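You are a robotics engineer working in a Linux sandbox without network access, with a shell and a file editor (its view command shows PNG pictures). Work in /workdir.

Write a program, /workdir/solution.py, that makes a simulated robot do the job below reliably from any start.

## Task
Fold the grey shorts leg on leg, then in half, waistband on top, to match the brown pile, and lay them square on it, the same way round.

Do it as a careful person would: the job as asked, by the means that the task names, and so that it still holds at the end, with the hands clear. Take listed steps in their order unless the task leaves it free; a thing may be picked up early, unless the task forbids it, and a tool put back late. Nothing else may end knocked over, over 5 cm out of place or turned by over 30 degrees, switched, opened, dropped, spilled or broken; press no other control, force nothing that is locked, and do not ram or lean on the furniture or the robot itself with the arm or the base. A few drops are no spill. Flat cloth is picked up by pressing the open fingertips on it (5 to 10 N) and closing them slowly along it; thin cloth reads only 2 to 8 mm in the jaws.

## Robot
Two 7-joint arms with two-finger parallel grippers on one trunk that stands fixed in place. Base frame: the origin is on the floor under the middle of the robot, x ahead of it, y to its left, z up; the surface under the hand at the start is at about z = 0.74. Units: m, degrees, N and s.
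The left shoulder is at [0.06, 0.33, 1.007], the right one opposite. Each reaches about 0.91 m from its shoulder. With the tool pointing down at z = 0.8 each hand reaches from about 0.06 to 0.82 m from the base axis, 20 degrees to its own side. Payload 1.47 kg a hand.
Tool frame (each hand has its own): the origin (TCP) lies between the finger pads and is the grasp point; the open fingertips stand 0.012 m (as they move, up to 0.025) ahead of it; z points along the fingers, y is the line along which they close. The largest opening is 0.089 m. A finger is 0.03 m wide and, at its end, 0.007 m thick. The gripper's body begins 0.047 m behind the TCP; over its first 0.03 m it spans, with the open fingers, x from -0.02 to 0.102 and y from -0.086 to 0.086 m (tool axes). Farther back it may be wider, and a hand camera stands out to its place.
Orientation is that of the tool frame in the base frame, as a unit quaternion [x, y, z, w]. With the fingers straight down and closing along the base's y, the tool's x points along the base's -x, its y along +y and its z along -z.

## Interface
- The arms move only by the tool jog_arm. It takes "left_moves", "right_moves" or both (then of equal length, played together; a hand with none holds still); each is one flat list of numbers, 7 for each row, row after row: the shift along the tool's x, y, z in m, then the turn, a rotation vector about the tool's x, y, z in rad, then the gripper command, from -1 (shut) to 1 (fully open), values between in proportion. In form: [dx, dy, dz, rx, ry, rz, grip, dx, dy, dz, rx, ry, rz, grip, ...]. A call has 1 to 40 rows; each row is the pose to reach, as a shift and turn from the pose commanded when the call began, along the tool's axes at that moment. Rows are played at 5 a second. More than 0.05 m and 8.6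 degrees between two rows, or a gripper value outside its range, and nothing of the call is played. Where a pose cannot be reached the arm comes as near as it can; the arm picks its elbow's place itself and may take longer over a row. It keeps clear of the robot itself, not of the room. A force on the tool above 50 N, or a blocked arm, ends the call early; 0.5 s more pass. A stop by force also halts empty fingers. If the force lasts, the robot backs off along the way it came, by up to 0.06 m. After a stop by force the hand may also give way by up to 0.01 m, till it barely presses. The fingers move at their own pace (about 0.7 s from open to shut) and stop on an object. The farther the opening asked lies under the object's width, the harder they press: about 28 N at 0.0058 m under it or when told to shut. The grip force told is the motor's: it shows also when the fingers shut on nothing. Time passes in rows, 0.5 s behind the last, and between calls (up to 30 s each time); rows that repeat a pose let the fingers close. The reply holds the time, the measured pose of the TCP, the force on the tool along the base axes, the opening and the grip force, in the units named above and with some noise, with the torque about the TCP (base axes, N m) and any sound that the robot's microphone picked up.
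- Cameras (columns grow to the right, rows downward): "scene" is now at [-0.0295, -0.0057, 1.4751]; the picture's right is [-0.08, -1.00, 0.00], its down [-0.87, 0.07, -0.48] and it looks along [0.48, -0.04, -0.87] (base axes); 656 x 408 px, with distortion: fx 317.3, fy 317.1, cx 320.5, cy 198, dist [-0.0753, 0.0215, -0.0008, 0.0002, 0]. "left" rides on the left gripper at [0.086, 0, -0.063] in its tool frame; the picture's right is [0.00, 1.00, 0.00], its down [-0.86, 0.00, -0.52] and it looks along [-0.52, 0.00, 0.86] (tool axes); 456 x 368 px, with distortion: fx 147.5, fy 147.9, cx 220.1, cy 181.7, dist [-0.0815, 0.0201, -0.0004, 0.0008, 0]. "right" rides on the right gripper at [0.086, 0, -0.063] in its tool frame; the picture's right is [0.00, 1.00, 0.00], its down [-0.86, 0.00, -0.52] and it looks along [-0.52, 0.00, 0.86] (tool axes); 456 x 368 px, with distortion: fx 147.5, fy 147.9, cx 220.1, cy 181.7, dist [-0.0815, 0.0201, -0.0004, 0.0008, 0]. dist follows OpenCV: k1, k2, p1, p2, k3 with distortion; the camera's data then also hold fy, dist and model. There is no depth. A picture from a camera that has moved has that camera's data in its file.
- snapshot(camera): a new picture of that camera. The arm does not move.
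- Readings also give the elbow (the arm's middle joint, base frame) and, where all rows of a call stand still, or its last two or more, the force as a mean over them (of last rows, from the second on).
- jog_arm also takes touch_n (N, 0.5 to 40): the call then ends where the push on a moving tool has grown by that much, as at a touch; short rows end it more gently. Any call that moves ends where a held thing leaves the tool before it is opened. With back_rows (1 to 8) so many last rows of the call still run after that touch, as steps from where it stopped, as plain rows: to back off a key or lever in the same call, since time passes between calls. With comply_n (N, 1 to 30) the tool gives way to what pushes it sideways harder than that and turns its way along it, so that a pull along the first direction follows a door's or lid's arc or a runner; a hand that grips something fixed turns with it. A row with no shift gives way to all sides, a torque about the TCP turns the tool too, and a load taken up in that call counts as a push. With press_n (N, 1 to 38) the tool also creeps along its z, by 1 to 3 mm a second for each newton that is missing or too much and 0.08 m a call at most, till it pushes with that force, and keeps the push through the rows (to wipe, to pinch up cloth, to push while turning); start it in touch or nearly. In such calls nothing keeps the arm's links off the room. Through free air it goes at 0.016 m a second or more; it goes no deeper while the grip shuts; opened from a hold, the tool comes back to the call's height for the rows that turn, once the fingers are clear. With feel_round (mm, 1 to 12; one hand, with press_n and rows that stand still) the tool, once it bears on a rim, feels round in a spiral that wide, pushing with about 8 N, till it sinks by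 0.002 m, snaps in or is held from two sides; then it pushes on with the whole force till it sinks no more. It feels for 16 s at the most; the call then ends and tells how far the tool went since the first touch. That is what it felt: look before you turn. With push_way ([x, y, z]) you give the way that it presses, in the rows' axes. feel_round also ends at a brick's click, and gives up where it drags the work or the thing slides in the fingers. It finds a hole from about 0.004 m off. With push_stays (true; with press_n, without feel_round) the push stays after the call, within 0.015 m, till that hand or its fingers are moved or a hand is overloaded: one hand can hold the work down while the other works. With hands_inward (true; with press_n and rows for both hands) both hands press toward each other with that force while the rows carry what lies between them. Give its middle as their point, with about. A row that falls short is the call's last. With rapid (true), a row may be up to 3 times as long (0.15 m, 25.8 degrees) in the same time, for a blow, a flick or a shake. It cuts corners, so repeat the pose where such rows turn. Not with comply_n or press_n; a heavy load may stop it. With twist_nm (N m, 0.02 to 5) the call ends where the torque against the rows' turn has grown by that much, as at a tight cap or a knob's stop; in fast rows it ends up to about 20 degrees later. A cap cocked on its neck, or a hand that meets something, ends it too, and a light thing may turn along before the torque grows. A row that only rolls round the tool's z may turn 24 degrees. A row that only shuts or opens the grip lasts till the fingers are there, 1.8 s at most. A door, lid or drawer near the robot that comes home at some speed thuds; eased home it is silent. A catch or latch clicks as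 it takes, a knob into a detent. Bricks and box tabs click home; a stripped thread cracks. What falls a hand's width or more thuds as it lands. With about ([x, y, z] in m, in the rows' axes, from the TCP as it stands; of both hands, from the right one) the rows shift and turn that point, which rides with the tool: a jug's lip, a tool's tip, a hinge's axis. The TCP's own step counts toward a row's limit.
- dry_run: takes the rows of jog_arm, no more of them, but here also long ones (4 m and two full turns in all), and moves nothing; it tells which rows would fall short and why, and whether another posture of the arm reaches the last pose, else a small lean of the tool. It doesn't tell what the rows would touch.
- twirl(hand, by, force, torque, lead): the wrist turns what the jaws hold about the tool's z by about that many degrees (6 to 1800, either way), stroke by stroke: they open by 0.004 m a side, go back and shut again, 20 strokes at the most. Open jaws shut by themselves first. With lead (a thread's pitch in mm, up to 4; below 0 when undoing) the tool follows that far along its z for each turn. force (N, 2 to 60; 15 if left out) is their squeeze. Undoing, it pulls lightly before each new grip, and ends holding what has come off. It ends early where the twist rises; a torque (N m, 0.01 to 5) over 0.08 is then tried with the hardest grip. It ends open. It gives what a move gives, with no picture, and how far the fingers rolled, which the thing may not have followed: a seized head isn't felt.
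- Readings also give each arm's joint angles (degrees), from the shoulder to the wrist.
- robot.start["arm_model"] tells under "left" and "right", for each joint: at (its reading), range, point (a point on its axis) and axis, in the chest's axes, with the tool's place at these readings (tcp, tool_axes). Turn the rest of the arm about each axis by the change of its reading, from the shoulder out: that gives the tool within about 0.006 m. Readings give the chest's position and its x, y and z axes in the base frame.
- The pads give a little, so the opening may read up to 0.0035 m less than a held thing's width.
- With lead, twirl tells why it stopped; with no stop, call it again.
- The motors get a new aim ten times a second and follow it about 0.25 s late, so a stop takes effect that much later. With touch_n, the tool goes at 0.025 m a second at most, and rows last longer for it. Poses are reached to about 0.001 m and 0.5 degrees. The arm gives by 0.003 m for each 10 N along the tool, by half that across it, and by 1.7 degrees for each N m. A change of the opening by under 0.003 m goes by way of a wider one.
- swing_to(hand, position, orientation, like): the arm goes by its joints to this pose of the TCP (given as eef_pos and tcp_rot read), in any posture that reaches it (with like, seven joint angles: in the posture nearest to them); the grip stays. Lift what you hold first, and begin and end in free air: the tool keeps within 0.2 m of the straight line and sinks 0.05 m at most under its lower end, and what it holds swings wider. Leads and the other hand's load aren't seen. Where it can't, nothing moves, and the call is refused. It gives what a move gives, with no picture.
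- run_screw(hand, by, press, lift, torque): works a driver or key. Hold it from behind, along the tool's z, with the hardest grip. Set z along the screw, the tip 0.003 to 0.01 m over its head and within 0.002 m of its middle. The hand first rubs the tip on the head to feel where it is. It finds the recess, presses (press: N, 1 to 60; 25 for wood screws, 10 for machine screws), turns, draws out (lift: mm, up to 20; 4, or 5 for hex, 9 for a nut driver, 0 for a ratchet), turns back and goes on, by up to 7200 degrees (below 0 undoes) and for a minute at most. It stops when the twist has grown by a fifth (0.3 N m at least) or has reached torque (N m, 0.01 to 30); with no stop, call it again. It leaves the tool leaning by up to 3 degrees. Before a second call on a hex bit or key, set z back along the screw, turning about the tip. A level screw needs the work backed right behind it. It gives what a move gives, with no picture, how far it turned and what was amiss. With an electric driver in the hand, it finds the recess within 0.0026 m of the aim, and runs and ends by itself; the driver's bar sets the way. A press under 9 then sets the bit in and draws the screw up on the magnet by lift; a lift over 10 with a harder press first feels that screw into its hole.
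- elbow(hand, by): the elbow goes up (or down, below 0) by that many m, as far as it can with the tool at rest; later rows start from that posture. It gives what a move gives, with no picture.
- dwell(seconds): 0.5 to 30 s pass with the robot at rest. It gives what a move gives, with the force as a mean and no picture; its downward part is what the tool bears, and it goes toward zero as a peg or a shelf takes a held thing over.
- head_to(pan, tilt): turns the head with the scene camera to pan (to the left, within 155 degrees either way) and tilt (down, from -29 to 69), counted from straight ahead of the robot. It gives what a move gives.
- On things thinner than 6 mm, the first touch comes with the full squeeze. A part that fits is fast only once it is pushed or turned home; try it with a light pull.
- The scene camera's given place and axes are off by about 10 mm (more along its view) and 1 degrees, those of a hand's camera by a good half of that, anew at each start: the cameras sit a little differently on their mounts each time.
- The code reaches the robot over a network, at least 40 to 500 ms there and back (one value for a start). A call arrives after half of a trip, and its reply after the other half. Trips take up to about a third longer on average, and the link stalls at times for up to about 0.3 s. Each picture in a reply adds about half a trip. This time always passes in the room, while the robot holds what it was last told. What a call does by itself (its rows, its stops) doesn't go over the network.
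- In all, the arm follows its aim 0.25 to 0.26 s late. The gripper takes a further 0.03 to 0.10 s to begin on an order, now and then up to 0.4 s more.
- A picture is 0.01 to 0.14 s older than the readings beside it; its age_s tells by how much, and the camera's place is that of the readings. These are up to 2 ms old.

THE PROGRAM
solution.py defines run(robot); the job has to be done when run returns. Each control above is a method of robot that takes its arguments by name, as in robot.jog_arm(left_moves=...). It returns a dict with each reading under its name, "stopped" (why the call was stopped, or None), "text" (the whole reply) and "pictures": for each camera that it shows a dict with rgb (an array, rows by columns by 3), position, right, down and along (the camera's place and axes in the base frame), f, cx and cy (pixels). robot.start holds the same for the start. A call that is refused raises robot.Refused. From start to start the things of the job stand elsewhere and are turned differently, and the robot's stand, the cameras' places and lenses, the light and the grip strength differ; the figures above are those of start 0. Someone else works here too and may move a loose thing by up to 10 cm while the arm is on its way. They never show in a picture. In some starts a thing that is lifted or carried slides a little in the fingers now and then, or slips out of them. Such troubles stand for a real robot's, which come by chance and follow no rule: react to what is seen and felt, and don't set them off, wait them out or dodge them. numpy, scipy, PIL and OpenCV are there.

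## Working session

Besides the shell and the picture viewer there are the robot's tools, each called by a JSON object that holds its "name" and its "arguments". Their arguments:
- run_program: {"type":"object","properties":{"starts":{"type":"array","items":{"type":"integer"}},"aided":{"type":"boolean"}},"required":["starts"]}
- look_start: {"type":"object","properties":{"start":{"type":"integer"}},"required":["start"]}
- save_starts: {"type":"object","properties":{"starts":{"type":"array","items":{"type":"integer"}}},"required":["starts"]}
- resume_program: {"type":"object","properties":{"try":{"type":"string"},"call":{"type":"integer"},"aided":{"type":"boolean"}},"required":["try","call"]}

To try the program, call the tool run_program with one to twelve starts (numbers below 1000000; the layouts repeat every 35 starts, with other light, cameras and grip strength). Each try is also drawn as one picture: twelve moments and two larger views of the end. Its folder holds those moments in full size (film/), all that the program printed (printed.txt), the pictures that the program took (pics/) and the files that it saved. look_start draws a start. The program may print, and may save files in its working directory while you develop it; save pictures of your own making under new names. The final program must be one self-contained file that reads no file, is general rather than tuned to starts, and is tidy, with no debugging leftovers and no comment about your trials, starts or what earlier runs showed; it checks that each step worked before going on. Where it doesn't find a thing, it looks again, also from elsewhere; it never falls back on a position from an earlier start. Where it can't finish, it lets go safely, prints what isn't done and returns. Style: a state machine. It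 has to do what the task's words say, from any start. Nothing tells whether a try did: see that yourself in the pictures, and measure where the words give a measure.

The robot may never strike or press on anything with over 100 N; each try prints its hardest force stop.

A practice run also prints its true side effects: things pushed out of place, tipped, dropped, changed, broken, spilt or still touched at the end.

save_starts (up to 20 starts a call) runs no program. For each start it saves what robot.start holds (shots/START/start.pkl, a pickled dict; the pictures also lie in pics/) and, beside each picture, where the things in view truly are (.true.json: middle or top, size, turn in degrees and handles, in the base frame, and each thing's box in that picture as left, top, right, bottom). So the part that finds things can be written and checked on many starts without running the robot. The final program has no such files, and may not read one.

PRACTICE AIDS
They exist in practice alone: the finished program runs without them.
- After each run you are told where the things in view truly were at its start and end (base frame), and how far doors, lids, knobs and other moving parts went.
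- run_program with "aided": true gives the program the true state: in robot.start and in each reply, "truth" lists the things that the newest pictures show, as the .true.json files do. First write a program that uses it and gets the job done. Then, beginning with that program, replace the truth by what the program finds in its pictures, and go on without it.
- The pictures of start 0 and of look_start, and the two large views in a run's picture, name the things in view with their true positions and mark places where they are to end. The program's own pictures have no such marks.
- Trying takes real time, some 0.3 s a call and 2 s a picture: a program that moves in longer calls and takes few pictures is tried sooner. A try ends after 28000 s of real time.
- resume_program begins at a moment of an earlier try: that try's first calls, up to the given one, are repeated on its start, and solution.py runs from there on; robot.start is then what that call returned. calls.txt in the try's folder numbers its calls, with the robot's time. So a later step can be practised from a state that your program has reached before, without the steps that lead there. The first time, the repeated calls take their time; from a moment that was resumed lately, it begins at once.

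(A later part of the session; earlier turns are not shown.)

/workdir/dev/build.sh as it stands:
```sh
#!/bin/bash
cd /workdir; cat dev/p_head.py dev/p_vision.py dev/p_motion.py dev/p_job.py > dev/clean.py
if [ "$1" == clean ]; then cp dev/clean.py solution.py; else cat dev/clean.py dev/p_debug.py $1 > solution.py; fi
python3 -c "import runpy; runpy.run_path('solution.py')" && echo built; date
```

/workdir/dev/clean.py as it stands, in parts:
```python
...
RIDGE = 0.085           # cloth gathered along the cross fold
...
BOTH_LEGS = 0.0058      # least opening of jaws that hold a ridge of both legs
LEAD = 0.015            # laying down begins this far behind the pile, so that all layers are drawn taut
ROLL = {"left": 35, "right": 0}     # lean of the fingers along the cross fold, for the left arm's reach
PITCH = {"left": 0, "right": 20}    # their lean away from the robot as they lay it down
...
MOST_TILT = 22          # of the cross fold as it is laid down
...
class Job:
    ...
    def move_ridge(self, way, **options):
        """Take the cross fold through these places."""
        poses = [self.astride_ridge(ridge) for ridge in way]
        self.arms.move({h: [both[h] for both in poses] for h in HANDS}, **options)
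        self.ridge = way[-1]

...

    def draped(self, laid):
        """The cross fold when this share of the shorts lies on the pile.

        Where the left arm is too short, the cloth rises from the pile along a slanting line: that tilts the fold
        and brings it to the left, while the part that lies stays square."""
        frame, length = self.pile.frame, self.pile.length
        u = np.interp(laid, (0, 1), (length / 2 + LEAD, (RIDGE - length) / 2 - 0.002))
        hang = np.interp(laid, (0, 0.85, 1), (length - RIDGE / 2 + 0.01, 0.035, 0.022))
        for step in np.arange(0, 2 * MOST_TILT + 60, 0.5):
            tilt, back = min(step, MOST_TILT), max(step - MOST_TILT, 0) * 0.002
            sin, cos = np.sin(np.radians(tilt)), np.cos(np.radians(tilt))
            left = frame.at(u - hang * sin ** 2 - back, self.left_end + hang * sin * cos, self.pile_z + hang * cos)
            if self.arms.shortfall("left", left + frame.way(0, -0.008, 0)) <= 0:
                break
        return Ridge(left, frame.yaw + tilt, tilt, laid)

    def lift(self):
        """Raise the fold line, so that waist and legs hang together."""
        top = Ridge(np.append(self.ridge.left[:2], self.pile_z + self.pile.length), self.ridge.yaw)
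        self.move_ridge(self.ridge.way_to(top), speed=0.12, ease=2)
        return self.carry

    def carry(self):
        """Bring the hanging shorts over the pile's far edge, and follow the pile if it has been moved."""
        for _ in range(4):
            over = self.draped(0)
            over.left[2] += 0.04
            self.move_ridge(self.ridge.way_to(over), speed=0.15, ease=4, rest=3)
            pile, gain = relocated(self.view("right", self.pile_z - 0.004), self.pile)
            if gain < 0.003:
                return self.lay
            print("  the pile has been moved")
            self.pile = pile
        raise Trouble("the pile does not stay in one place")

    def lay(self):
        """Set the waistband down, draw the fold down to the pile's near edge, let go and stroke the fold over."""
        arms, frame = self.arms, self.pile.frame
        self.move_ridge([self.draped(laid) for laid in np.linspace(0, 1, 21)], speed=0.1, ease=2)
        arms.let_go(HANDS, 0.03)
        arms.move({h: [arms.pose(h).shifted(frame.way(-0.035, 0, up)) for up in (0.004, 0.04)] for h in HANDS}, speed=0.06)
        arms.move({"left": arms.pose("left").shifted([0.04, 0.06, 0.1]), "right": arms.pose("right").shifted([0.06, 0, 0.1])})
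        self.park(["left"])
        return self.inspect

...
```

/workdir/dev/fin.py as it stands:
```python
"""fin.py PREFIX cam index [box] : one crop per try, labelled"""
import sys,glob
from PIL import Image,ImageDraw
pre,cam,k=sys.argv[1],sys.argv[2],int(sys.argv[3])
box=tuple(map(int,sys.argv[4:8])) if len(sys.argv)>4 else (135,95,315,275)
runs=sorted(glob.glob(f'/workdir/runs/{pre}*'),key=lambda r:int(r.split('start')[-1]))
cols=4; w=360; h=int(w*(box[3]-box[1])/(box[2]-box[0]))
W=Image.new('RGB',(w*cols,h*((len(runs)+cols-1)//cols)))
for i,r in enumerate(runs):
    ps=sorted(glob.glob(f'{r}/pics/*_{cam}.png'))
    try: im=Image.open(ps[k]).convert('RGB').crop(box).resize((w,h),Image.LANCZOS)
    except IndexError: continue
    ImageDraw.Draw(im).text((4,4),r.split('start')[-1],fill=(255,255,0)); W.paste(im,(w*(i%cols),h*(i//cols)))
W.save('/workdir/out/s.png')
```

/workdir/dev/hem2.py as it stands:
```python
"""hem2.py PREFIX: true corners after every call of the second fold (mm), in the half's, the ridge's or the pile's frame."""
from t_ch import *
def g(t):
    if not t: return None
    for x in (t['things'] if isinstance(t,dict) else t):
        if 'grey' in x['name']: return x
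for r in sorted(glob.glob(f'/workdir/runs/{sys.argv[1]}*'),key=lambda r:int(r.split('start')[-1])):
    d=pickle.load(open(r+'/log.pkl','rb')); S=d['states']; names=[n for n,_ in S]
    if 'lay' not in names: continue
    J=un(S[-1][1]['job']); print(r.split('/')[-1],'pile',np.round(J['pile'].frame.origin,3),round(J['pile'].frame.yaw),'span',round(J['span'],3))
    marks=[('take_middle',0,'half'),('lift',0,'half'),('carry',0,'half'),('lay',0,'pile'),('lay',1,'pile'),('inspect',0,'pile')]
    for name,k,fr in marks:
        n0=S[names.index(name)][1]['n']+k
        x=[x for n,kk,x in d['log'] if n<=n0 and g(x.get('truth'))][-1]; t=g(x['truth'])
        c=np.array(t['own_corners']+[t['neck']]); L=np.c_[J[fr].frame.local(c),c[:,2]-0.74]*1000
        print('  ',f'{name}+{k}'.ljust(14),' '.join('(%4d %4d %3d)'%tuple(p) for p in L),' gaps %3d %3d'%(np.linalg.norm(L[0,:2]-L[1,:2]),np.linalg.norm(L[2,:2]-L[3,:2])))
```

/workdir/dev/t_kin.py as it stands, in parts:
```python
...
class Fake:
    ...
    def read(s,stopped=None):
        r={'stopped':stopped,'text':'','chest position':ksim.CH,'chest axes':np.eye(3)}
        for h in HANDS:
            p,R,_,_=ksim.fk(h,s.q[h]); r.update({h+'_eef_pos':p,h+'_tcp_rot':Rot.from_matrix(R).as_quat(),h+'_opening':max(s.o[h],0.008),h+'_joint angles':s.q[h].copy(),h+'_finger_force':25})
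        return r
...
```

```bash
cd /workdir && python3 - <<'EOF'
p='dev/p_job.py'; s=open(p).read()
def rep(a,b):
    global s
    assert s.count(a)==1,a
    s=s.replace(a,b)
rep('LEAD = 0.015            # laying down begins this far behind the pile, so that all layers are drawn taut\n',
    'LEADS = (0.045, 0.035, 0.025, 0.015)    # how far behind the pile the laying down may begin\n')
rep('def draped(self, laid):','def draped(self, laid, lead):')
rep('        u = np.interp(laid, (0, 1), (length / 2 + LEAD, (RIDGE - length) / 2 - 0.002))\n',
    '        u = np.interp(laid, (0, 1), (length / 2, (RIDGE - length) / 2 - 0.002)) + np.interp(laid, (0.35, 1), (lead, 0))\n')
rep('''    def lift(self):
''','''    def way_down(self):
        """The cross fold's way onto the pile, from as far behind it as the reach allows: that draws all layers taut."""
        lead = next((lead for lead in LEADS if self.draped(0, lead).tilt < MOST_TILT), LEADS[-1])
        return [self.draped(laid, lead) for laid in np.linspace(0, 1, 21)]

    def lift(self):
''')
rep('over = self.draped(0)','over = self.way_down()[0]')
rep('self.move_ridge([self.draped(laid) for laid in np.linspace(0, 1, 21)], speed=0.1, ease=2)','self.move_ridge(self.way_down(), speed=0.1, ease=2)')
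open(p,'w').write(s)
EOF
dev/build.sh; diff dev/clean.py dev/v6/solution.py
```

```text
built
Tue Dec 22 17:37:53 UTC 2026
641d640
< SLACK = 0.065           # how far they come back from the edge after each stroke
645c644
< LEADS = (0.045, 0.035, 0.025, 0.015)    # how far behind the pile the laying down may begin
---
> LEAD = 0.015            # laying down begins this far behind the pile, so that all layers are drawn taut
850,853c849,851
<             # The edge may cling to the fingers while it is taut, so they come back before the other hand lets it go.
<             back, clear = (arms.aim("right", frame.at(u, edge + SLACK, z + up), frame.yaw) for up in (0.06, 0.085))
<             arms.move({"right": stroke[1:] + [stroke[-1].shifted([0, 0, 0.045]), back]}, speed=0.08)
<             arms.move({"left": over, "right": clear}, speed=0.08)
---
>             arms.move({"right": stroke[1:] + [stroke[-1].shifted([0, 0, 0.045])]}, speed=0.08)
>             # The hands near each other as they rise, so that cloth drawn taut between them falls off.
>             arms.move({"left": over, "right": arms.aim("right", frame.at(u, edge + 0.03, z + 0.085), frame.yaw)}, speed=0.08)
916c914
<     def draped(self, laid, lead):
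---
>     def draped(self, laid):
922c920
<         u = np.interp(laid, (0, 1), (length / 2, (RIDGE - length) / 2 - 0.002)) + np.interp(laid, (0.35, 1), (lead, 0))
---
>         u = np.interp(laid, (0, 1), (length / 2 + LEAD, (RIDGE - length) / 2 - 0.002))
932,936d929
<     def way_down(self):
<         """The cross fold's way onto the pile, from as far behind it as the reach allows: that draws all layers taut."""
<         lead = next((lead for lead in LEADS if self.draped(0, lead).tilt < MOST_TILT), LEADS[-1])
<         return [self.draped(laid, lead) for laid in np.linspace(0, 1, 21)]
< 
946c939
<             over = self.way_down()[0]
---
>             over = self.draped(0)
959c952
<         self.move_ridge(self.way_down(), speed=0.1, ease=2)
---
>         self.move_ridge([self.draped(laid) for laid in np.linspace(0, 1, 21)], speed=0.1, ease=2)
```

{"name": "run_program", "arguments": {"starts": [385,390,159,387,397,403,404,409,410,412,413,414], "aided": true}}

```text
start 385: the program ran to its end; ended at 201 s after 86 calls; force stops 0; side effects: none; picture: runs/038_start385/film.png
truly, at the start (base frame, m): grey work shorts middle [0.503, 0.02, 0.743], its own corners (two of the hem, then the upper outer ends) [[0.244, 0.32, 0.746], [0.288, -0.313, 0.746], [0.758, -0.161, 0.747], [0.73, 0.231, 0.751]], the middle of its top edge [0.744, 0.037, 0.742], 100% lying open
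truly, at the end (base frame, m): grey work shorts middle [0.406, -0.497, 0.782], its own corners (two of the hem, then the upper outer ends) [[0.515, -0.622, 0.773], [0.534, -0.641, 0.768], [0.564, -0.521, 0.776], [0.554, -0.518, 0.796]], the middle of its top edge [0.517, -0.331, 0.781], 31% lying open; folded brown shorts middle [0.417, -0.513, 0.764], turned -75.0 degrees; folded brown shorts middle [0.421, -0.506, 0.748], turned -78.0 degrees
  0.273 x 0.300 m on a pile of 0.272 x 0.302 m, 2 mm along, -1 mm across, turned by -0 degrees
Done.

start 390: the program ran to its end; ended at 195 s after 86 calls; force stops 0; side effects: none; picture: runs/038_start390/film.png
truly, at the start (base frame, m): grey work shorts middle [0.503, 0.02, 0.743], its own corners (two of the hem, then the upper outer ends) [[0.244, 0.32, 0.746], [0.288, -0.313, 0.746], [0.758, -0.161, 0.747], [0.73, 0.231, 0.751]], the middle of its top edge [0.744, 0.037, 0.742], 100% lying open; folded brown shorts middle [0.522, -0.528, 0.764], turned -95.0 degrees; folded brown shorts middle [0.528, -0.523, 0.748], turned -97.0 degrees
truly, at the end (base frame, m): grey work shorts middle [0.508, -0.507, 0.781], its own corners (two of the hem, then the upper outer ends) [[0.563, -0.668, 0.773], [0.586, -0.665, 0.773], [0.657, -0.572, 0.774], [0.642, -0.58, 0.79]], the middle of its top edge [0.665, -0.392, 0.787], 31% lying open; folded brown shorts middle [0.521, -0.528, 0.764], turned -95.0 degrees; folded brown shorts middle [0.528, -0.523, 0.748], turned -97.0 degrees
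  0.279 x 0.295 m on a pile of 0.273 x 0.304 m, -5 mm along, 3 mm across, turned by 1 degrees
Done.

start 159: the program ran to its end; ended at 206 s after 88 calls; force stops 0; side effects: none; picture: runs/038_start159/film.png
truly, at the start (base frame, m): grey work shorts middle [0.503, -0.08, 0.743], its own corners (two of the hem, then the upper outer ends) [[0.244, 0.22, 0.746], [0.288, -0.413, 0.746], [0.758, -0.261, 0.747], [0.73, 0.131, 0.751]], the middle of its top edge [0.744, -0.063, 0.742], 100% lying open; folded brown shorts middle [0.444, -0.607, 0.764], turned -99.0 degrees; folded brown shorts middle [0.45, -0.602, 0.748], turned -102.0 degrees
truly, at the end (base frame, m): grey work shorts middle [0.439, -0.58, 0.781], its own corners (two of the hem, then the upper outer ends) [[0.444, -0.724, 0.773], [0.496, -0.753, 0.772], [0.59, -0.649, 0.775], [0.571, -0.659, 0.79]], the middle of its top edge [0.607, -0.473, 0.798], 31% lying open
  0.284 x 0.301 m on a pile of 0.273 x 0.302 m, 3 mm along, 6 mm across, turned by 2 degrees
Done.

start 387: the program ran to its end; ended at 190 s after 84 calls; force stops 0; side effects: none; picture: runs/038_start387/film.png
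truly, at the start (base frame, m): grey work shorts middle [0.553, 0.07, 0.743], its own corners (two of the hem, then the upper outer ends) [[0.293, 0.37, 0.746], [0.338, -0.263, 0.746], [0.808, -0.111, 0.747], [0.78, 0.281, 0.751]], the middle of its top edge [0.794, 0.087, 0.742], 100% lying open
truly, at the end (base frame, m): grey work shorts middle [0.577, -0.457, 0.782], its own corners (two of the hem, then the upper outer ends) [[0.652, -0.61, 0.773], [0.666, -0.615, 0.784], [0.738, -0.506, 0.777], [0.717, -0.508, 0.795]], the middle of its top edge [0.722, -0.32, 0.791], 31% lying open; folded brown shorts middle [0.589, -0.476, 0.764], turned -88.0 degrees; folded brown shorts middle [0.594, -0.47, 0.748], turned -91.0 degrees
  0.288 x 0.296 m on a pile of 0.276 x 0.304 m, -0 mm along, 3 mm across, turned by 1 degrees
Done.

start 397: the program ran to its end; ended at 214 s after 86 calls; force stops 0; side effects: none; picture: runs/038_start397/film.png
truly, at the start (base frame, m): grey work shorts middle [0.503, 0.02, 0.743], its own corners (two of the hem, then the upper outer ends) [[0.244, 0.32, 0.746], [0.288, -0.313, 0.746], [0.758, -0.161, 0.747], [0.73, 0.231, 0.751]], the middle of its top edge [0.744, 0.037, 0.742], 100% lying open
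truly, at the end (base frame, m): grey work shorts middle [0.456, -0.514, 0.781], its own corners (two of the hem, then the upper outer ends) [[0.56, -0.638, 0.773], [0.575, -0.675, 0.762], [0.623, -0.529, 0.775], [0.602, -0.525, 0.793]], the middle of its top edge [0.567, -0.344, 0.782], 33% lying open; folded brown shorts middle [0.466, -0.531, 0.764], turned -76.0 degrees; folded brown shorts middle [0.47, -0.524, 0.748], turned -79.0 degrees
  0.281 x 0.317 m on a pile of 0.273 x 0.302 m, 5 mm along, -4 mm across, turned by 1 degrees
Done.

start 403: the program ran to its end; ended at 202 s after 84 calls; force stops 0; side effects: none; picture: runs/038_start403/film.png
truly, at the start (base frame, m): grey work shorts middle [0.503, -0.03, 0.743], its own corners (two of the hem, then the upper outer ends) [[0.244, 0.27, 0.746], [0.288, -0.363, 0.746], [0.758, -0.211, 0.747], [0.73, 0.181, 0.751]], the middle of its top edge [0.744, -0.013, 0.742], 100% lying open; blue wash basket middle [0.76, 0.48, 0.78], turned -90.0 degrees
truly, at the end (base frame, m): grey work shorts middle [0.474, -0.575, 0.783], its own corners (two of the hem, then the upper outer ends) [[0.58, -0.706, 0.773], [0.601, -0.707, 0.785], [0.639, -0.569, 0.776], [0.624, -0.585, 0.791]], the middle of its top edge [0.569, -0.404, 0.793], 31% lying open
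  0.283 x 0.302 m on a pile of 0.273 x 0.303 m, -3 mm along, 3 mm across, turned by 3 degrees
Done.

start 404: the program ran to its end; ended at 207 s after 88 calls; force stops 0; side effects: none; picture: runs/038_start404/film.png
truly, at the start (base frame, m): grey work shorts middle [0.503, -0.08, 0.743], its own corners (two of the hem, then the upper outer ends) [[0.244, 0.22, 0.746], [0.288, -0.413, 0.746], [0.758, -0.261, 0.747], [0.73, 0.131, 0.751]], the middle of its top edge [0.744, -0.063, 0.742], 100% lying open; folded brown shorts middle [0.444, -0.607, 0.764], turned -99.0 degrees; folded brown shorts middle [0.451, -0.602, 0.748], turned -102.0 degrees
truly, at the end (base frame, m): grey work shorts middle [0.436, -0.578, 0.781], its own corners (two of the hem, then the upper outer ends) [[0.481, -0.753, 0.774], [0.499, -0.746, 0.78], [0.581, -0.654, 0.775], [0.567, -0.657, 0.791]], the middle of its top edge [0.603, -0.472, 0.791], 31% lying open; blue wash basket middle [0.76, 0.43, 0.78], turned -90.0 degrees
  0.278 x 0.301 m on a pile of 0.273 x 0.303 m, -2 mm along, 10 mm across, turned by 2 degrees
Done.

start 409: the program ran to its end; ended at 227 s after 90 calls; force stops 0; side effects: none; picture: runs/038_start409/film.png
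truly, at the start (base frame, m): grey work shorts middle [0.553, 0.07, 0.743], its own corners (two of the hem, then the upper outer ends) [[0.293, 0.37, 0.746], [0.338, -0.263, 0.746], [0.808, -0.111, 0.747], [0.78, 0.281, 0.751]], the middle of its top edge [0.794, 0.087, 0.742], 100% lying open; folded brown shorts middle [0.515, -0.463, 0.764], turned -102.0 degrees; folded brown shorts middle [0.522, -0.458, 0.748], turned -105.0 degrees; blue wash basket middle [0.81, 0.58, 0.78], turned -90.0 degrees
truly, at the end (base frame, m): grey work shorts middle [0.507, -0.439, 0.782], its own corners (two of the hem, then the upper outer ends) [[0.535, -0.597, 0.774], [0.559, -0.607, 0.771], [0.644, -0.527, 0.775], [0.634, -0.526, 0.795]], the middle of its top edge [0.682, -0.344, 0.791], 31% lying open; folded brown shorts middle [0.515, -0.463, 0.764], turned -102.0 degrees; folded brown shorts middle [0.522, -0.458, 0.748], turned -105.0 degrees
  0.280 x 0.296 m on a pile of 0.273 x 0.303 m, -3 mm along, 7 mm across, turned by 0 degrees
Done.

start 410: the program ran to its end; ended at 196 s after 86 calls; force stops 0; side effects: none; picture: runs/038_start410/film.png
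truly, at the start (base frame, m): grey work shorts middle [0.503, 0.02, 0.743], its own corners (two of the hem, then the upper outer ends) [[0.244, 0.32, 0.746], [0.288, -0.313, 0.746], [0.758, -0.161, 0.747], [0.73, 0.231, 0.751]], the middle of its top edge [0.744, 0.037, 0.742], 100% lying open; folded brown shorts middle [0.472, -0.528, 0.764], turned -107.0 degrees; folded brown shorts middle [0.479, -0.524, 0.748], turned -110.0 degrees
truly, at the end (base frame, m): grey work shorts middle [0.468, -0.504, 0.781], its own corners (two of the hem, then the upper outer ends) [[0.483, -0.672, 0.773], [0.503, -0.686, 0.769], [0.595, -0.606, 0.776], [0.591, -0.588, 0.794]], the middle of its top edge [0.648, -0.416, 0.78], 31% lying open; folded brown shorts middle [0.472, -0.528, 0.764], turned -107.0 degrees; folded brown shorts middle [0.479, -0.524, 0.748], turned -110.0 degrees
  0.277 x 0.304 m on a pile of 0.274 x 0.303 m, -2 mm along, 4 mm across, turned by 1 degrees
Done.

start 412: the program ran to its end; ended at 189 s after 84 calls; force stops 0; side effects: none; picture: runs/038_start412/film.png
truly, at the start (base frame, m): grey work shorts middle [0.503, 0.02, 0.743], its own corners (two of the hem, then the upper outer ends) [[0.244, 0.32, 0.746], [0.288, -0.313, 0.746], [0.758, -0.161, 0.747], [0.73, 0.231, 0.751]], the middle of its top edge [0.744, 0.037, 0.742], 100% lying open; folded brown shorts middle [0.473, -0.527, 0.764], turned -107.0 degrees; folded brown shorts middle [0.48, -0.522, 0.748], turned -109.0 degrees
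truly, at the end (base frame, m): grey work shorts middle [0.47, -0.503, 0.782], its own corners (two of the hem, then the upper outer ends) [[0.503, -0.658, 0.773], [0.514, -0.684, 0.77], [0.613, -0.596, 0.774], [0.594, -0.585, 0.789]], the middle of its top edge [0.649, -0.408, 0.791], 32% lying open; folded brown shorts middle [0.473, -0.526, 0.764], turned -107.0 degrees; folded brown shorts middle [0.48, -0.522, 0.748], turned -109.0 degrees
  0.286 x 0.300 m on a pile of 0.274 x 0.304 m, 4 mm along, 4 mm across, turned by 4 degrees
Done.

start 413: the program ran to its end; ended at 190 s after 84 calls; force stops 0; side effects: none; picture: runs/038_start413/film.png
truly, at the start (base frame, m): grey work shorts middle [0.503, 0.12, 0.743], its own corners (two of the hem, then the upper outer ends) [[0.243, 0.42, 0.746], [0.288, -0.213, 0.746], [0.758, -0.061, 0.747], [0.73, 0.331, 0.751]], the middle of its top edge [0.744, 0.137, 0.742], 100% lying open; folded brown shorts middle [0.467, -0.395, 0.764], turned -84.0 degrees; folded brown shorts middle [0.472, -0.388, 0.748], turned -86.0 degrees
truly, at the end (base frame, m): grey work shorts middle [0.459, -0.375, 0.782], its own corners (two of the hem, then the upper outer ends) [[0.544, -0.501, 0.773], [0.57, -0.516, 0.785], [0.614, -0.411, 0.775], [0.6, -0.429, 0.792]], the middle of its top edge [0.594, -0.239, 0.786], 31% lying open; folded brown shorts middle [0.467, -0.395, 0.764], turned -84.0 degrees; folded brown shorts middle [0.472, -0.388, 0.748], turned -86.0 degrees
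  0.279 x 0.293 m on a pile of 0.273 x 0.303 m, 4 mm along, 2 mm across, turned by 2 degrees
Done.

start 414: the program ran to its end; ended at 191 s after 86 calls; force stops 0; side effects: none; picture: runs/038_start414/film.png
truly, at the start (base frame, m): grey work shorts middle [0.503, 0.02, 0.743], its own corners (two of the hem, then the upper outer ends) [[0.244, 0.32, 0.746], [0.288, -0.313, 0.746], [0.758, -0.161, 0.747], [0.73, 0.231, 0.751]], the middle of its top edge [0.744, 0.037, 0.742], 100% lying open; folded brown shorts middle [0.5, -0.505, 0.764], turned -97.0 degrees; folded brown shorts middle [0.507, -0.5, 0.748], turned -100.0 degrees
truly, at the end (base frame, m): grey work shorts middle [0.492, -0.481, 0.781], its own corners (two of the hem, then the upper outer ends) [[0.545, -0.661, 0.775], [0.554, -0.651, 0.785], [0.628, -0.553, 0.774], [0.623, -0.565, 0.79]], the middle of its top edge [0.658, -0.381, 0.787], 31% lying open; folded brown shorts middle [0.5, -0.505, 0.764], turned -97.0 degrees; folded brown shorts middle [0.507, -0.5, 0.748], turned -100.0 degrees
  0.276 x 0.303 m on a pile of 0.272 x 0.302 m, -0 mm along, 2 mm across, turned by 0 degrees
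Done.
```

```bash
cd /workdir/dev && python3 hem2.py 038 | grep -E "start|take_middle|lay\+0|inspect"; grep -hE "MOVED|STOP|REFUSED|trouble|out of reach" ../runs/038_*/debug.txt | cut -c1-250; python3 fin.py 038 right -1
```

```text
038_start159 pile [ 0.445 -0.602] -11 span 0.215
   take_middle+0  (-486 -290  19) (-487 -293   1) (  -4 -189   4) ( -13 -189  19) (   0    2  10)  gaps   3   9
   lay+0          ( 132  -72 227) ( 227  -79 220) ( 206   14 119) ( 232   32 146) ( 187  179  83)  gaps  95  31
   inspect+0      (  21 -119  33) (  78 -138  32) ( 151  -19  35) ( 134  -32  50) ( 135  157  58)  gaps  59  21
038_start385 pile [ 0.417 -0.509] 14 span 0.215
   take_middle+0  (-485 -278  14) (-487 -304   3) (  -5 -195   4) ( -14 -187  21) (   0    2   4)  gaps  26  12
   lay+0          ( 134 -125 136) ( 173 -155 122) ( 203  -42  74) ( 224  -32  92) ( 242  133  89)  gaps  49  22
   inspect+0      (  68 -132  33) (  82 -155  28) ( 140  -46  36) ( 131  -40  56) ( 139  149  41)  gaps  26  10
038_start387 pile [ 0.588 -0.472] 1 span 0.204
   take_middle+0  (-484 -287  21) (-483 -302   2) (   0 -193   4) ( -14 -189  23) (   0    0   8)  gaps  15  14
   lay+0          ( 201  -98 219) ( 225 -106 216) ( 255  -20 117) ( 282    6 144) ( 242  155  76)  gaps  25  37
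   inspect+0      (  62 -138  33) (  75 -143  44) ( 149  -35  37) ( 128  -37  55) ( 136  150  51)  gaps  14  21
038_start390 pile [ 0.523 -0.525] -6 span 0.21
   take_middle+0  (-485 -288  19) (-481 -297   2) (   0 -186   4) ( -16 -192  19) (  -1   -3   9)  gaps   8  16
   lay+0          ( 173  -76 223) ( 249  -84 217) ( 236  -10 128) ( 268   17 154) ( 226  155  88)  gaps  76  41
   inspect+0      (  55 -137  33) (  77 -132  33) ( 138  -32  34) ( 124  -42  50) ( 127  147  47)  gaps  23  17
038_start397 pile [ 0.465 -0.525] 13 span 0.222
   take_middle+0  (-483 -283  14) (-483 -317   2) (  -2 -202   4) ( -14 -184  21) (  -2   -3   5)  gaps  33  21
   lay+0          ( 142 -135 143) ( 178 -171 135) ( 196  -39  64) ( 215  -23  91) ( 251  126  88)  gaps  50  25
   inspect+0      (  66 -131  33) (  73 -170  22) ( 152  -39  35) ( 133  -30  53) ( 139  153  42)  gaps  39  21
038_start403 pile [ 0.492 -0.586] 15 span 0.205
   take_middle+0  (-486 -286  21) (-482 -297   2) (  -1 -190   4) ( -14 -189  19) (   1   -1  12)  gaps  12  13
   lay+0          ( 134  -95 194) ( 207 -138 180) ( 217  -26  91) ( 253  -16 121) ( 246  129  93)  gaps  85  36
   inspect+0      (  54 -138  33) (  74 -144  45) ( 146  -20  36) ( 128  -32  51) ( 120  156  53)  gaps  21  21
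038_start404 pile [ 0.446 -0.601] -10 span 0.215
   take_middle+0  (-482 -294  19) (-482 -298   2) (  -2 -187   4) ( -15 -188  19) (   0   -1  14)  gaps   3  13
   lay+0          ( 195  -83 224) ( 215  -77 219) ( 206    3 126) ( 233   23 149) ( 194  169  86)  gaps  21  33
   inspect+0      (  61 -142  34) (  78 -132  40) ( 142  -27  35) ( 128  -32  51) ( 130  155  51)  gaps  19  14
038_start409 pile [ 0.518 -0.459] -13 span 0.211
   take_middle+0  (-488 -284  20) (-487 -300   2) (  -4 -194   4) ( -16 -190  22) (   0    0   9)  gaps  16  13
   lay+0          ( 159  -82 220) ( 238 -106 205) ( 239  -14 123) ( 271    8 143) ( 224  172  85)  gaps  83  39
   inspect+0      (  48 -130  34) (  73 -134  31) ( 138  -37  35) ( 128  -38  55) ( 133  149  51)  gaps  26  10
038_start410 pile [ 0.474 -0.523] -18 span 0.221
   take_middle+0  (-479 -285  13) (-480 -318   3) (  -1 -197   4) ( -10 -181  21) (  -2    0   7)  gaps  33  18
   lay+0          ( 211  -87 229) ( 224  -88 213) ( 225   -6 132) ( 241   18 141) ( 173  170  78)  gaps  13  29
   inspect+0      (  55 -138  33) (  79 -145  29) ( 141  -40  36) ( 131  -24  54) ( 131  156  40)  gaps  24  18
038_start412 pile [ 0.475 -0.523] -18 span 0.209
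   take_middle+0  (-485 -276  16) (-483 -307   2) (  -1 -197   4) ( -14 -182  18) (   0    2   2)  gaps  31  19
   lay+0          ( 198  -67 212) ( 230  -86 214) ( 225    4 118) ( 236   30 142) ( 206  180  82)  gaps  36  27
   inspect+0      (  67 -120  33) (  85 -141  30) ( 153  -27  34) ( 131  -22  49) ( 130  162  51)  gaps  28  21
038_start413 pile [ 0.468 -0.39 ] 5 span 0.208
   take_middle+0  (-486 -282  23) (-483 -294   2) (  -2 -187   4) ( -15 -196  21) (   0   -7  10)  gaps  11  16
   lay+0          ( 116 -111 135) ( 186 -138 115) ( 189  -42  68) ( 230  -48  97) ( 245  112  82)  gaps  75  41
   inspect+0      (  65 -117  33) (  90 -134  45) ( 143  -34  35) ( 127  -50  52) ( 138  138  46)  gaps  30  22
038_start414 pile [ 0.501 -0.501] -9 span 0.217
   take_middle+0  (-485 -304  17) (-484 -298   1) (  -3 -184   3) ( -12 -193  19) (  -2   -5  11)  gaps   6  12
   lay+0          ( 195 -102 202) ( 253 -106 202) ( 221  -12 119) ( 268   -5 140) ( 228  159  86)  gaps  58  47
   inspect+0      (  67 -152  35) (  74 -140  45) ( 133  -33  34) ( 130  -45  50) ( 137  141  47)  gaps  13  12
```

View /workdir/out/s.png

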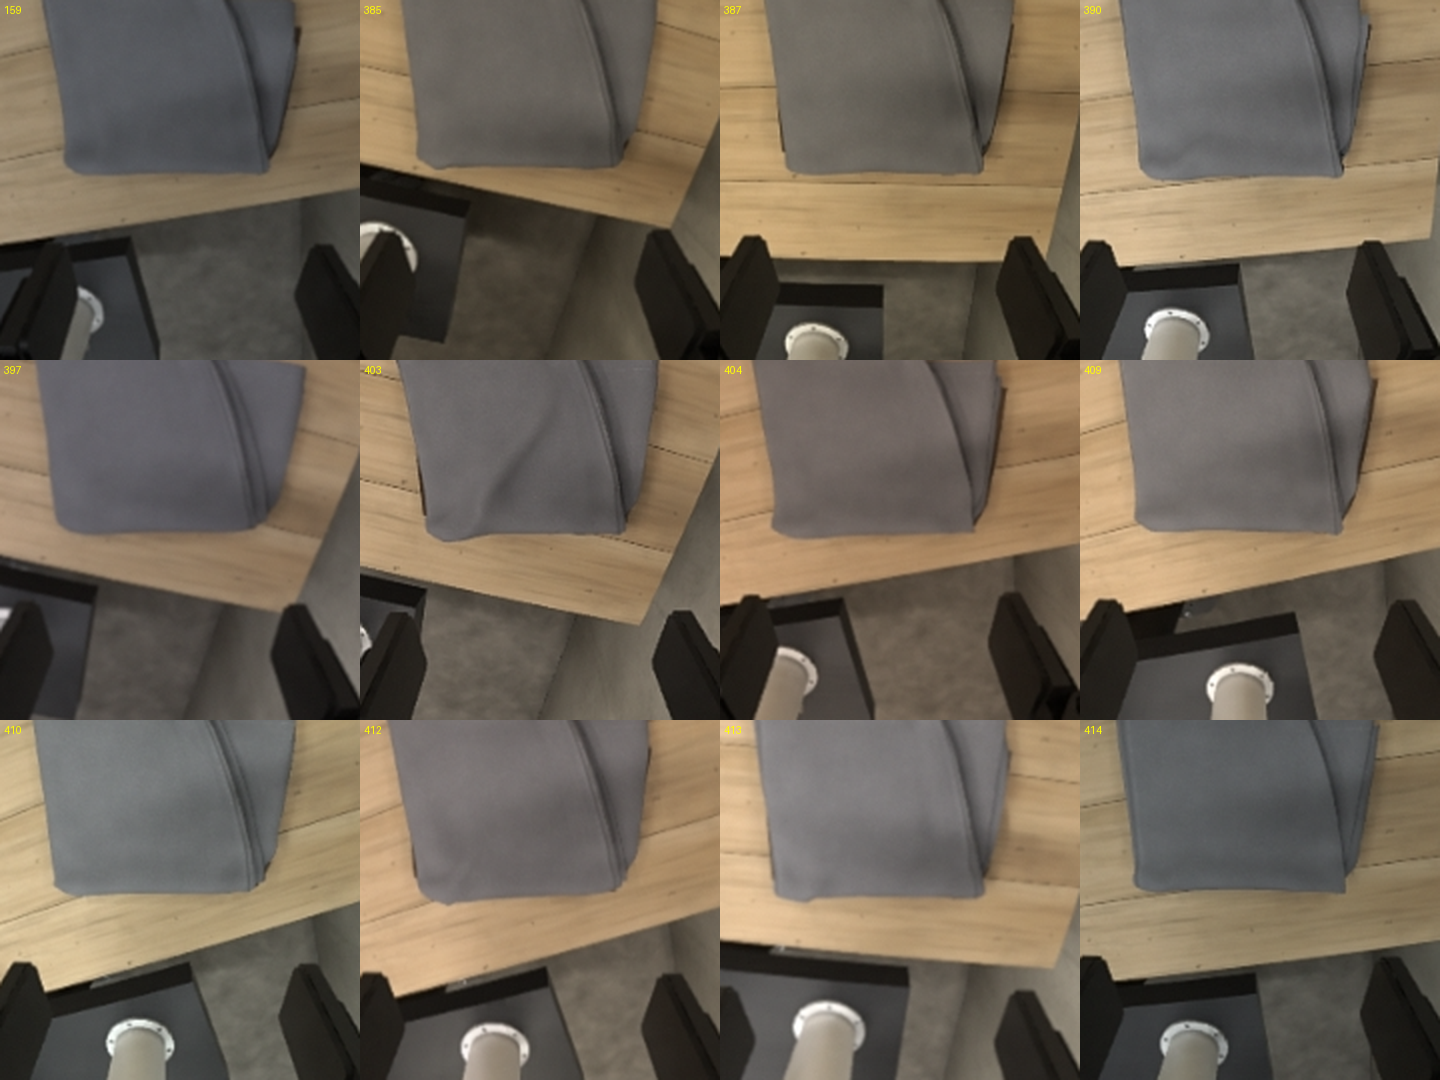

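```bash
cd /workdir/dev && python3 fin.py 038 right -1 130 30 330 200
```

```text
(no output)
```

View /workdir/out/s.png

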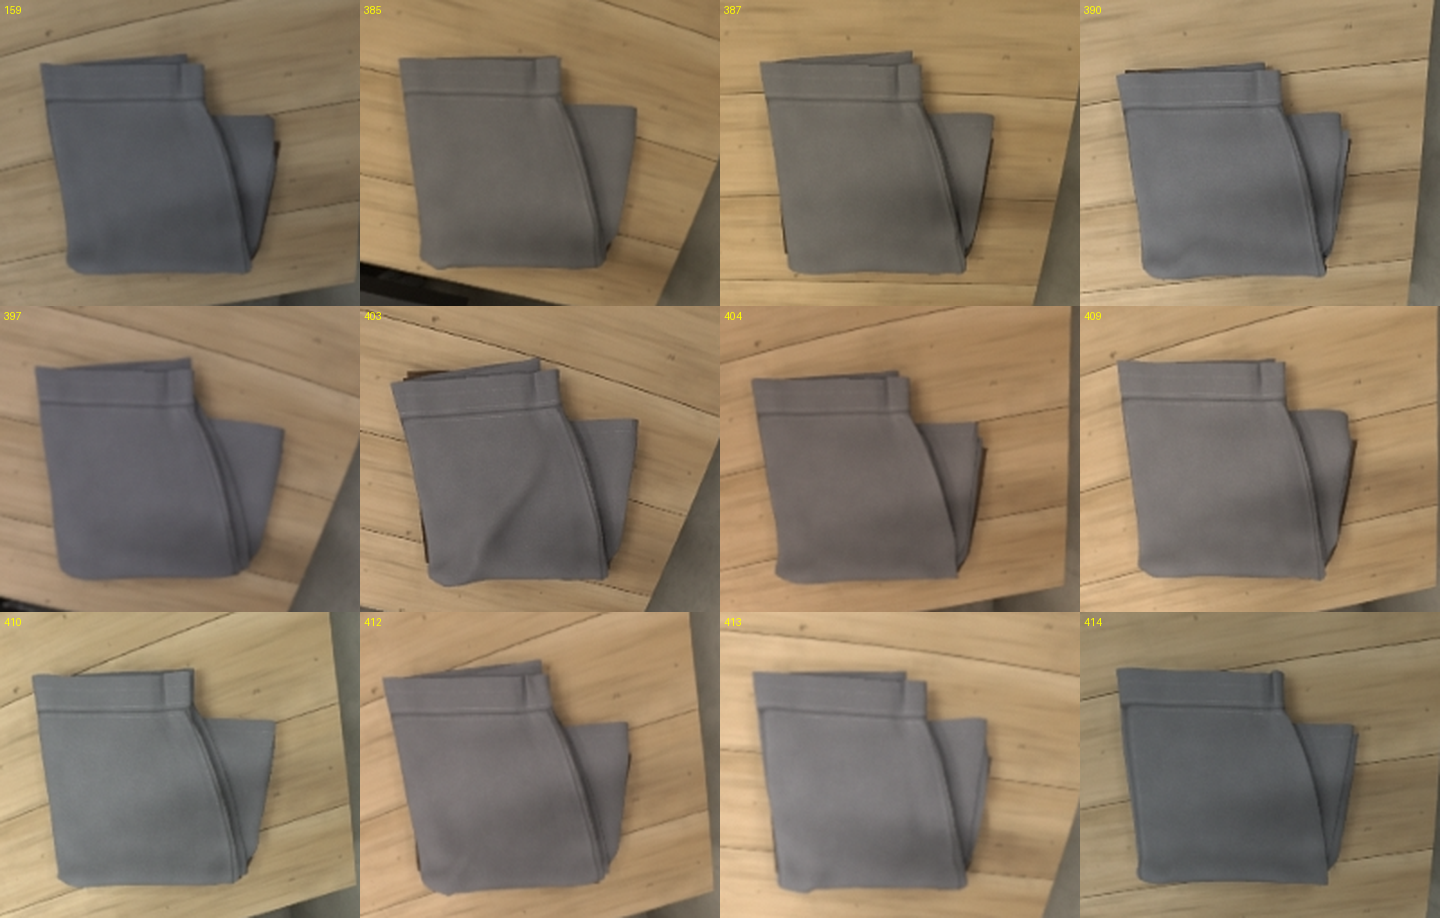

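```bash
cd /workdir && dev/build.sh clean && mkdir -p dev/v7 && cp dev/p_*.py solution.py dev/v7/ && python3 -m pyflakes solution.py 2>&1 | head; grep -nE "truth|pickle|open\(|debug|start [0-9]" solution.py; wc -l solution.py
```

```text
built
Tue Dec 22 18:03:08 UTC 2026
python3.13: No module named pyflakes
981 solution.py
```

{"name": "run_program", "arguments": {"starts": [700,701,702,703,704,705,706,707,708,709,710,711]}}

```text
start 700: the program ran to its end; ended at 216 s after 84 calls; force stops 0; side effects: none; picture: runs/039_start700/film.png
truly, at the start (base frame, m): grey work shorts middle [0.503, 0.02, 0.743], its own corners (two of the hem, then the upper outer ends) [[0.244, 0.32, 0.746], [0.288, -0.313, 0.746], [0.758, -0.161, 0.747], [0.73, 0.231, 0.751]], the middle of its top edge [0.744, 0.037, 0.742], 100% lying open; folded brown shorts middle [0.417, -0.513, 0.764], turned -75.0 degrees; folded brown shorts middle [0.421, -0.506, 0.748], turned -78.0 degrees
truly, at the end (base frame, m): grey work shorts middle [0.403, -0.498, 0.782], its own corners (two of the hem, then the upper outer ends) [[0.511, -0.633, 0.773], [0.527, -0.629, 0.782], [0.57, -0.499, 0.774], [0.555, -0.517, 0.792]], the middle of its top edge [0.514, -0.334, 0.787], 31% lying open; folded brown shorts middle [0.417, -0.513, 0.764], turned -75.0 degrees; folded brown shorts middle [0.421, -0.506, 0.748], turned -78.0 degrees
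prepare
survey
take_hem
take_waist
fold_legs
smooth
survey
measure_pile
take_middle
lift
carry
lay
inspect
  0.283 x 0.301 m on a pile of 0.273 x 0.303 m, 3 mm along, 2 mm across, turned by 2 degrees
Done.

start 701: the program ran to its end; ended at 217 s after 90 calls; force stops 0; side effects: none; picture: runs/039_start701/film.png
truly, at the start (base frame, m): grey work shorts middle [0.503, 0.02, 0.743], its own corners (two of the hem, then the upper outer ends) [[0.244, 0.32, 0.746], [0.288, -0.313, 0.746], [0.758, -0.161, 0.747], [0.73, 0.231, 0.751]], the middle of its top edge [0.744, 0.037, 0.742], 100% lying open
truly, at the end (base frame, m): grey work shorts middle [0.432, -0.529, 0.781], its own corners (two of the hem, then the upper outer ends) [[0.56, -0.663, 0.773], [0.563, -0.654, 0.786], [0.594, -0.516, 0.775], [0.586, -0.539, 0.79]], the middle of its top edge [0.529, -0.359, 0.789], 32% lying open; folded brown shorts middle [0.448, -0.547, 0.764], turned -70.0 degrees; folded brown shorts middle [0.452, -0.539, 0.748], turned -73.0 degrees
prepare
survey
take_hem
take_waist
fold_legs
smooth
survey
measure_pile
take_middle
lift
carry
lay
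inspect
  0.281 x 0.305 m on a pile of 0.273 x 0.303 m, 3 mm along, 2 mm across, turned by 2 degrees
Done.

start 702: the program ran to its end; ended at 221 s after 84 calls; force stops 0; side effects: none; picture: runs/039_start702/film.png
truly, at the start (base frame, m): grey work shorts middle [0.553, 0.07, 0.743], its own corners (two of the hem, then the upper outer ends) [[0.293, 0.37, 0.746], [0.338, -0.263, 0.746], [0.808, -0.111, 0.747], [0.78, 0.281, 0.751]], the middle of its top edge [0.794, 0.087, 0.742], 100% lying open; blue wash basket middle [0.81, 0.58, 0.78], turned -90.0 degrees
truly, at the end (base frame, m): grey work shorts middle [0.573, -0.458, 0.781], its own corners (two of the hem, then the upper outer ends) [[0.662, -0.6, 0.773], [0.681, -0.609, 0.773], [0.72, -0.512, 0.776], [0.705, -0.512, 0.795]], the middle of its top edge [0.71, -0.324, 0.795], 31% lying open; folded brown shorts middle [0.588, -0.476, 0.764], turned -88.0 degrees; folded brown shorts middle [0.594, -0.47, 0.748], turned -91.0 degrees
prepare
survey
take_hem
take_waist
fold_legs
smooth
survey
measure_pile
take_middle
lift
carry
lay
inspect
  0.277 x 0.292 m on a pile of 0.273 x 0.302 m, -7 mm along, 4 mm across, turned by 2 degrees
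Done.

start 703: the program ran to its end; ended at 251 s after 90 calls; force stops 0; side effects: none; picture: runs/039_start703/film.png
truly, at the start (base frame, m): grey work shorts middle [0.503, 0.02, 0.743], its own corners (two of the hem, then the upper outer ends) [[0.244, 0.32, 0.746], [0.288, -0.313, 0.746], [0.758, -0.161, 0.747], [0.73, 0.231, 0.751]], the middle of its top edge [0.744, 0.037, 0.742], 100% lying open
truly, at the end (base frame, m): grey work shorts middle [0.485, -0.521, 0.781], its own corners (two of the hem, then the upper outer ends) [[0.569, -0.676, 0.771], [0.579, -0.672, 0.782], [0.64, -0.573, 0.776], [0.63, -0.576, 0.794]], the middle of its top edge [0.634, -0.388, 0.792], 31% lying open; folded brown shorts middle [0.495, -0.539, 0.764], turned -87.0 degrees; folded brown shorts middle [0.5, -0.532, 0.748], turned -90.0 degrees
prepare
survey
take_hem
take_waist
fold_legs
smooth
survey
measure_pile
take_middle
lift
carry
lay
inspect
  0.280 x 0.289 m on a pile of 0.274 x 0.303 m, 3 mm along, 1 mm across, turned by -0 degrees
Done.

start 704: the program ran to its end; ended at 188 s after 84 calls; force stops 0; side effects: none; picture: runs/039_start704/film.png
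truly, at the start (base frame, m): grey work shorts middle [0.503, 0.02, 0.743], its own corners (two of the hem, then the upper outer ends) [[0.244, 0.32, 0.746], [0.288, -0.313, 0.746], [0.758, -0.161, 0.747], [0.73, 0.231, 0.751]], the middle of its top edge [0.744, 0.037, 0.742], 100% lying open; folded brown shorts middle [0.496, -0.514, 0.764], turned -95.0 degrees; folded brown shorts middle [0.502, -0.508, 0.748], turned -98.0 degrees
truly, at the end (base frame, m): grey work shorts middle [0.486, -0.491, 0.781], its own corners (two of the hem, then the upper outer ends) [[0.548, -0.654, 0.773], [0.569, -0.651, 0.778], [0.631, -0.56, 0.775], [0.622, -0.565, 0.794]], the middle of its top edge [0.647, -0.376, 0.791], 31% lying open; folded brown shorts middle [0.495, -0.514, 0.764], turned -95.0 degrees; folded brown shorts middle [0.502, -0.508, 0.748], turned -98.0 degrees
prepare
survey
take_hem
take_waist
fold_legs
smooth
survey
measure_pile
take_middle
lift
carry
lay
inspect
  0.279 x 0.295 m on a pile of 0.274 x 0.303 m, -0 mm along, 5 mm across, turned by 1 degrees
Done.

start 705: the program ran to its end; ended at 207 s after 86 calls; force stops 0; side effects: none; picture: runs/039_start705/film.png
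truly, at the start (base frame, m): grey work shorts middle [0.503, 0.02, 0.743], its own corners (two of the hem, then the upper outer ends) [[0.244, 0.32, 0.746], [0.288, -0.313, 0.746], [0.758, -0.161, 0.747], [0.73, 0.231, 0.751]], the middle of its top edge [0.744, 0.037, 0.742], 100% lying open
truly, at the end (base frame, m): grey work shorts middle [0.508, -0.51, 0.781], its own corners (two of the hem, then the upper outer ends) [[0.557, -0.681, 0.78], [0.583, -0.668, 0.771], [0.657, -0.579, 0.776], [0.643, -0.583, 0.796]], the middle of its top edge [0.671, -0.397, 0.791], 31% lying open; folded brown shorts middle [0.522, -0.528, 0.764], turned -95.0 degrees; folded brown shorts middle [0.528, -0.522, 0.748], turned -97.0 degrees
prepare
survey
take_hem
take_waist
fold_legs
smooth
survey
measure_pile
take_middle
lift
carry
lay
inspect
  0.281 x 0.300 m on a pile of 0.273 x 0.304 m, -5 mm along, -1 mm across, turned by -0 degrees
Done.

start 706: the program ran to its end; ended at 223 s after 88 calls; force stops 0; side effects: none; picture: runs/039_start706/film.png
truly, at the start (base frame, m): grey work shorts middle [0.553, 0.07, 0.743], its own corners (two of the hem, then the upper outer ends) [[0.293, 0.37, 0.746], [0.338, -0.263, 0.746], [0.808, -0.111, 0.747], [0.78, 0.281, 0.751]], the middle of its top edge [0.794, 0.087, 0.742], 100% lying open; folded brown shorts middle [0.533, -0.462, 0.764], turned -90.0 degrees; folded brown shorts middle [0.539, -0.456, 0.748], turned -93.0 degrees
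truly, at the end (base frame, m): grey work shorts middle [0.524, -0.441, 0.781], its own corners (two of the hem, then the upper outer ends) [[0.593, -0.591, 0.773], [0.602, -0.623, 0.767], [0.682, -0.496, 0.776], [0.663, -0.484, 0.794]], the middle of its top edge [0.673, -0.3, 0.779], 32% lying open; folded brown shorts middle [0.533, -0.462, 0.764], turned -90.0 degrees; folded brown shorts middle [0.539, -0.456, 0.748], turned -93.0 degrees
prepare
survey
take_hem
take_waist
fold_legs
smooth
survey
measure_pile
take_middle
lift
carry
lay
inspect
  0.282 x 0.317 m on a pile of 0.274 x 0.303 m, 3 mm along, -1 mm across, turned by 1 degrees
Done.

start 707: the program ran to its end; ended at 228 s after 86 calls; force stops 0; side effects: none; picture: runs/039_start707/film.png
truly, at the start (base frame, m): grey work shorts middle [0.503, 0.02, 0.743], its own corners (two of the hem, then the upper outer ends) [[0.244, 0.32, 0.746], [0.288, -0.313, 0.746], [0.758, -0.161, 0.747], [0.73, 0.231, 0.751]], the middle of its top edge [0.744, 0.037, 0.742], 100% lying open; folded brown shorts middle [0.43, -0.524, 0.764], turned -102.0 degrees
truly, at the end (base frame, m): grey work shorts middle [0.426, -0.499, 0.781], its own corners (two of the hem, then the upper outer ends) [[0.462, -0.678, 0.772], [0.481, -0.672, 0.781], [0.571, -0.573, 0.774], [0.554, -0.586, 0.792]], the middle of its top edge [0.596, -0.4, 0.796], 32% lying open; folded brown shorts middle [0.43, -0.524, 0.764], turned -102.0 degrees; folded brown shorts middle [0.437, -0.52, 0.748], turned -105.0 degrees
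prepare
survey
take_hem
take_waist
fold_legs
smooth
survey
measure_pile
take_middle
lift
carry
lay
inspect
  0.282 x 0.303 m on a pile of 0.274 x 0.303 m, 1 mm along, 4 mm across, turned by 2 degrees
Done.

start 708: the program ran to its end; ended at 208 s after 90 calls; force stops 0; side effects: none; picture: runs/039_start708/film.png
truly, at the start (base frame, m): grey work shorts middle [0.503, 0.02, 0.743], its own corners (two of the hem, then the upper outer ends) [[0.244, 0.32, 0.746], [0.288, -0.313, 0.746], [0.758, -0.161, 0.747], [0.73, 0.231, 0.751]], the middle of its top edge [0.744, 0.037, 0.742], 100% lying open; folded brown shorts middle [0.506, -0.485, 0.764], turned -91.0 degrees; folded brown shorts middle [0.511, -0.479, 0.748], turned -94.0 degrees
truly, at the end (base frame, m): grey work shorts middle [0.497, -0.46, 0.781], its own corners (two of the hem, then the upper outer ends) [[0.573, -0.629, 0.775], [0.578, -0.622, 0.787], [0.652, -0.506, 0.774], [0.641, -0.521, 0.789]], the middle of its top edge [0.643, -0.33, 0.787], 31% lying open; folded brown shorts middle [0.506, -0.485, 0.764], turned -91.0 degrees; folded brown shorts middle [0.511, -0.479, 0.748], turned -94.0 degrees
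prepare
survey
take_hem
take_waist
fold_legs
smooth
survey
measure_pile
take_middle
lift
carry
lay
inspect
  0.282 x 0.305 m on a pile of 0.278 x 0.307 m, 1 mm along, 6 mm across, turned by 3 degrees
Done.

start 709: the program ran to its end; ended at 208 s after 84 calls; force stops 0; side effects: none; picture: runs/039_start709/film.png
truly, at the start (base frame, m): grey work shorts middle [0.503, 0.07, 0.743], its own corners (two of the hem, then the upper outer ends) [[0.244, 0.37, 0.746], [0.288, -0.263, 0.746], [0.758, -0.111, 0.747], [0.73, 0.281, 0.751]], the middle of its top edge [0.744, 0.087, 0.742], 100% lying open; folded brown shorts middle [0.416, -0.488, 0.764], turned -76.0 degrees; folded brown shorts middle [0.42, -0.481, 0.748], turned -78.0 degrees
truly, at the end (base frame, m): grey work shorts middle [0.399, -0.471, 0.781], its own corners (two of the hem, then the upper outer ends) [[0.513, -0.611, 0.772], [0.522, -0.61, 0.786], [0.563, -0.474, 0.776], [0.55, -0.49, 0.793]], the middle of its top edge [0.507, -0.307, 0.796], 31% lying open; folded brown shorts middle [0.416, -0.488, 0.764], turned -76.0 degrees; folded brown shorts middle [0.42, -0.481, 0.748], turned -78.0 degrees
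prepare
survey
take_hem
take_waist
fold_legs
smooth
survey
measure_pile
take_middle
lift
carry
lay
inspect
  0.281 x 0.305 m on a pile of 0.273 x 0.304 m, 0 mm along, 2 mm across, turned by 2 degrees
Done.

start 710: the program ran to its end; ended at 222 s after 86 calls; force stops 0; side effects: none; picture: runs/039_start710/film.png
truly, at the start (base frame, m): grey work shorts middle [0.503, 0.02, 0.743], its own corners (two of the hem, then the upper outer ends) [[0.244, 0.32, 0.746], [0.288, -0.313, 0.746], [0.758, -0.161, 0.747], [0.73, 0.231, 0.751]], the middle of its top edge [0.744, 0.037, 0.742], 100% lying open
truly, at the end (base frame, m): grey work shorts middle [0.458, -0.474, 0.782], its own corners (two of the hem, then the upper outer ends) [[0.535, -0.614, 0.773], [0.58, -0.612, 0.768], [0.615, -0.513, 0.775], [0.609, -0.517, 0.796]], the middle of its top edge [0.592, -0.33, 0.789], 31% lying open; folded brown shorts middle [0.472, -0.492, 0.764], turned -83.0 degrees; folded brown shorts middle [0.477, -0.486, 0.748], turned -86.0 degrees
prepare
survey
take_hem
take_waist
fold_legs
smooth
survey
measure_pile
take_middle
lift
carry
lay
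inspect
  0.280 x 0.291 m on a pile of 0.272 x 0.301 m, -3 mm along, 4 mm across, turned by 1 degrees
Done.

start 711: the program ran to its end; ended at 196 s after 86 calls; force stops 0; side effects: none; picture: runs/039_start711/film.png
truly, at the start (base frame, m): grey work shorts middle [0.503, 0.02, 0.743], its own corners (two of the hem, then the upper outer ends) [[0.244, 0.32, 0.746], [0.288, -0.313, 0.746], [0.758, -0.161, 0.747], [0.73, 0.231, 0.751]], the middle of its top edge [0.744, 0.037, 0.742], 100% lying open
truly, at the end (base frame, m): grey work shorts middle [0.442, -0.515, 0.781], its own corners (two of the hem, then the upper outer ends) [[0.525, -0.671, 0.783], [0.556, -0.652, 0.772], [0.608, -0.522, 0.772], [0.593, -0.546, 0.793]], the middle of its top edge [0.566, -0.367, 0.789], 32% lying open; folded brown shorts middle [0.454, -0.537, 0.764], turned -78.0 degrees; folded brown shorts middle [0.458, -0.53, 0.748], turned -81.0 degrees
prepare
survey
take_hem
take_waist
fold_legs
smooth
survey
measure_pile
take_middle
lift
carry
lay
inspect
  0.284 x 0.307 m on a pile of 0.273 x 0.302 m, 5 mm along, 2 mm across, turned by 0 degrees
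Done.
```

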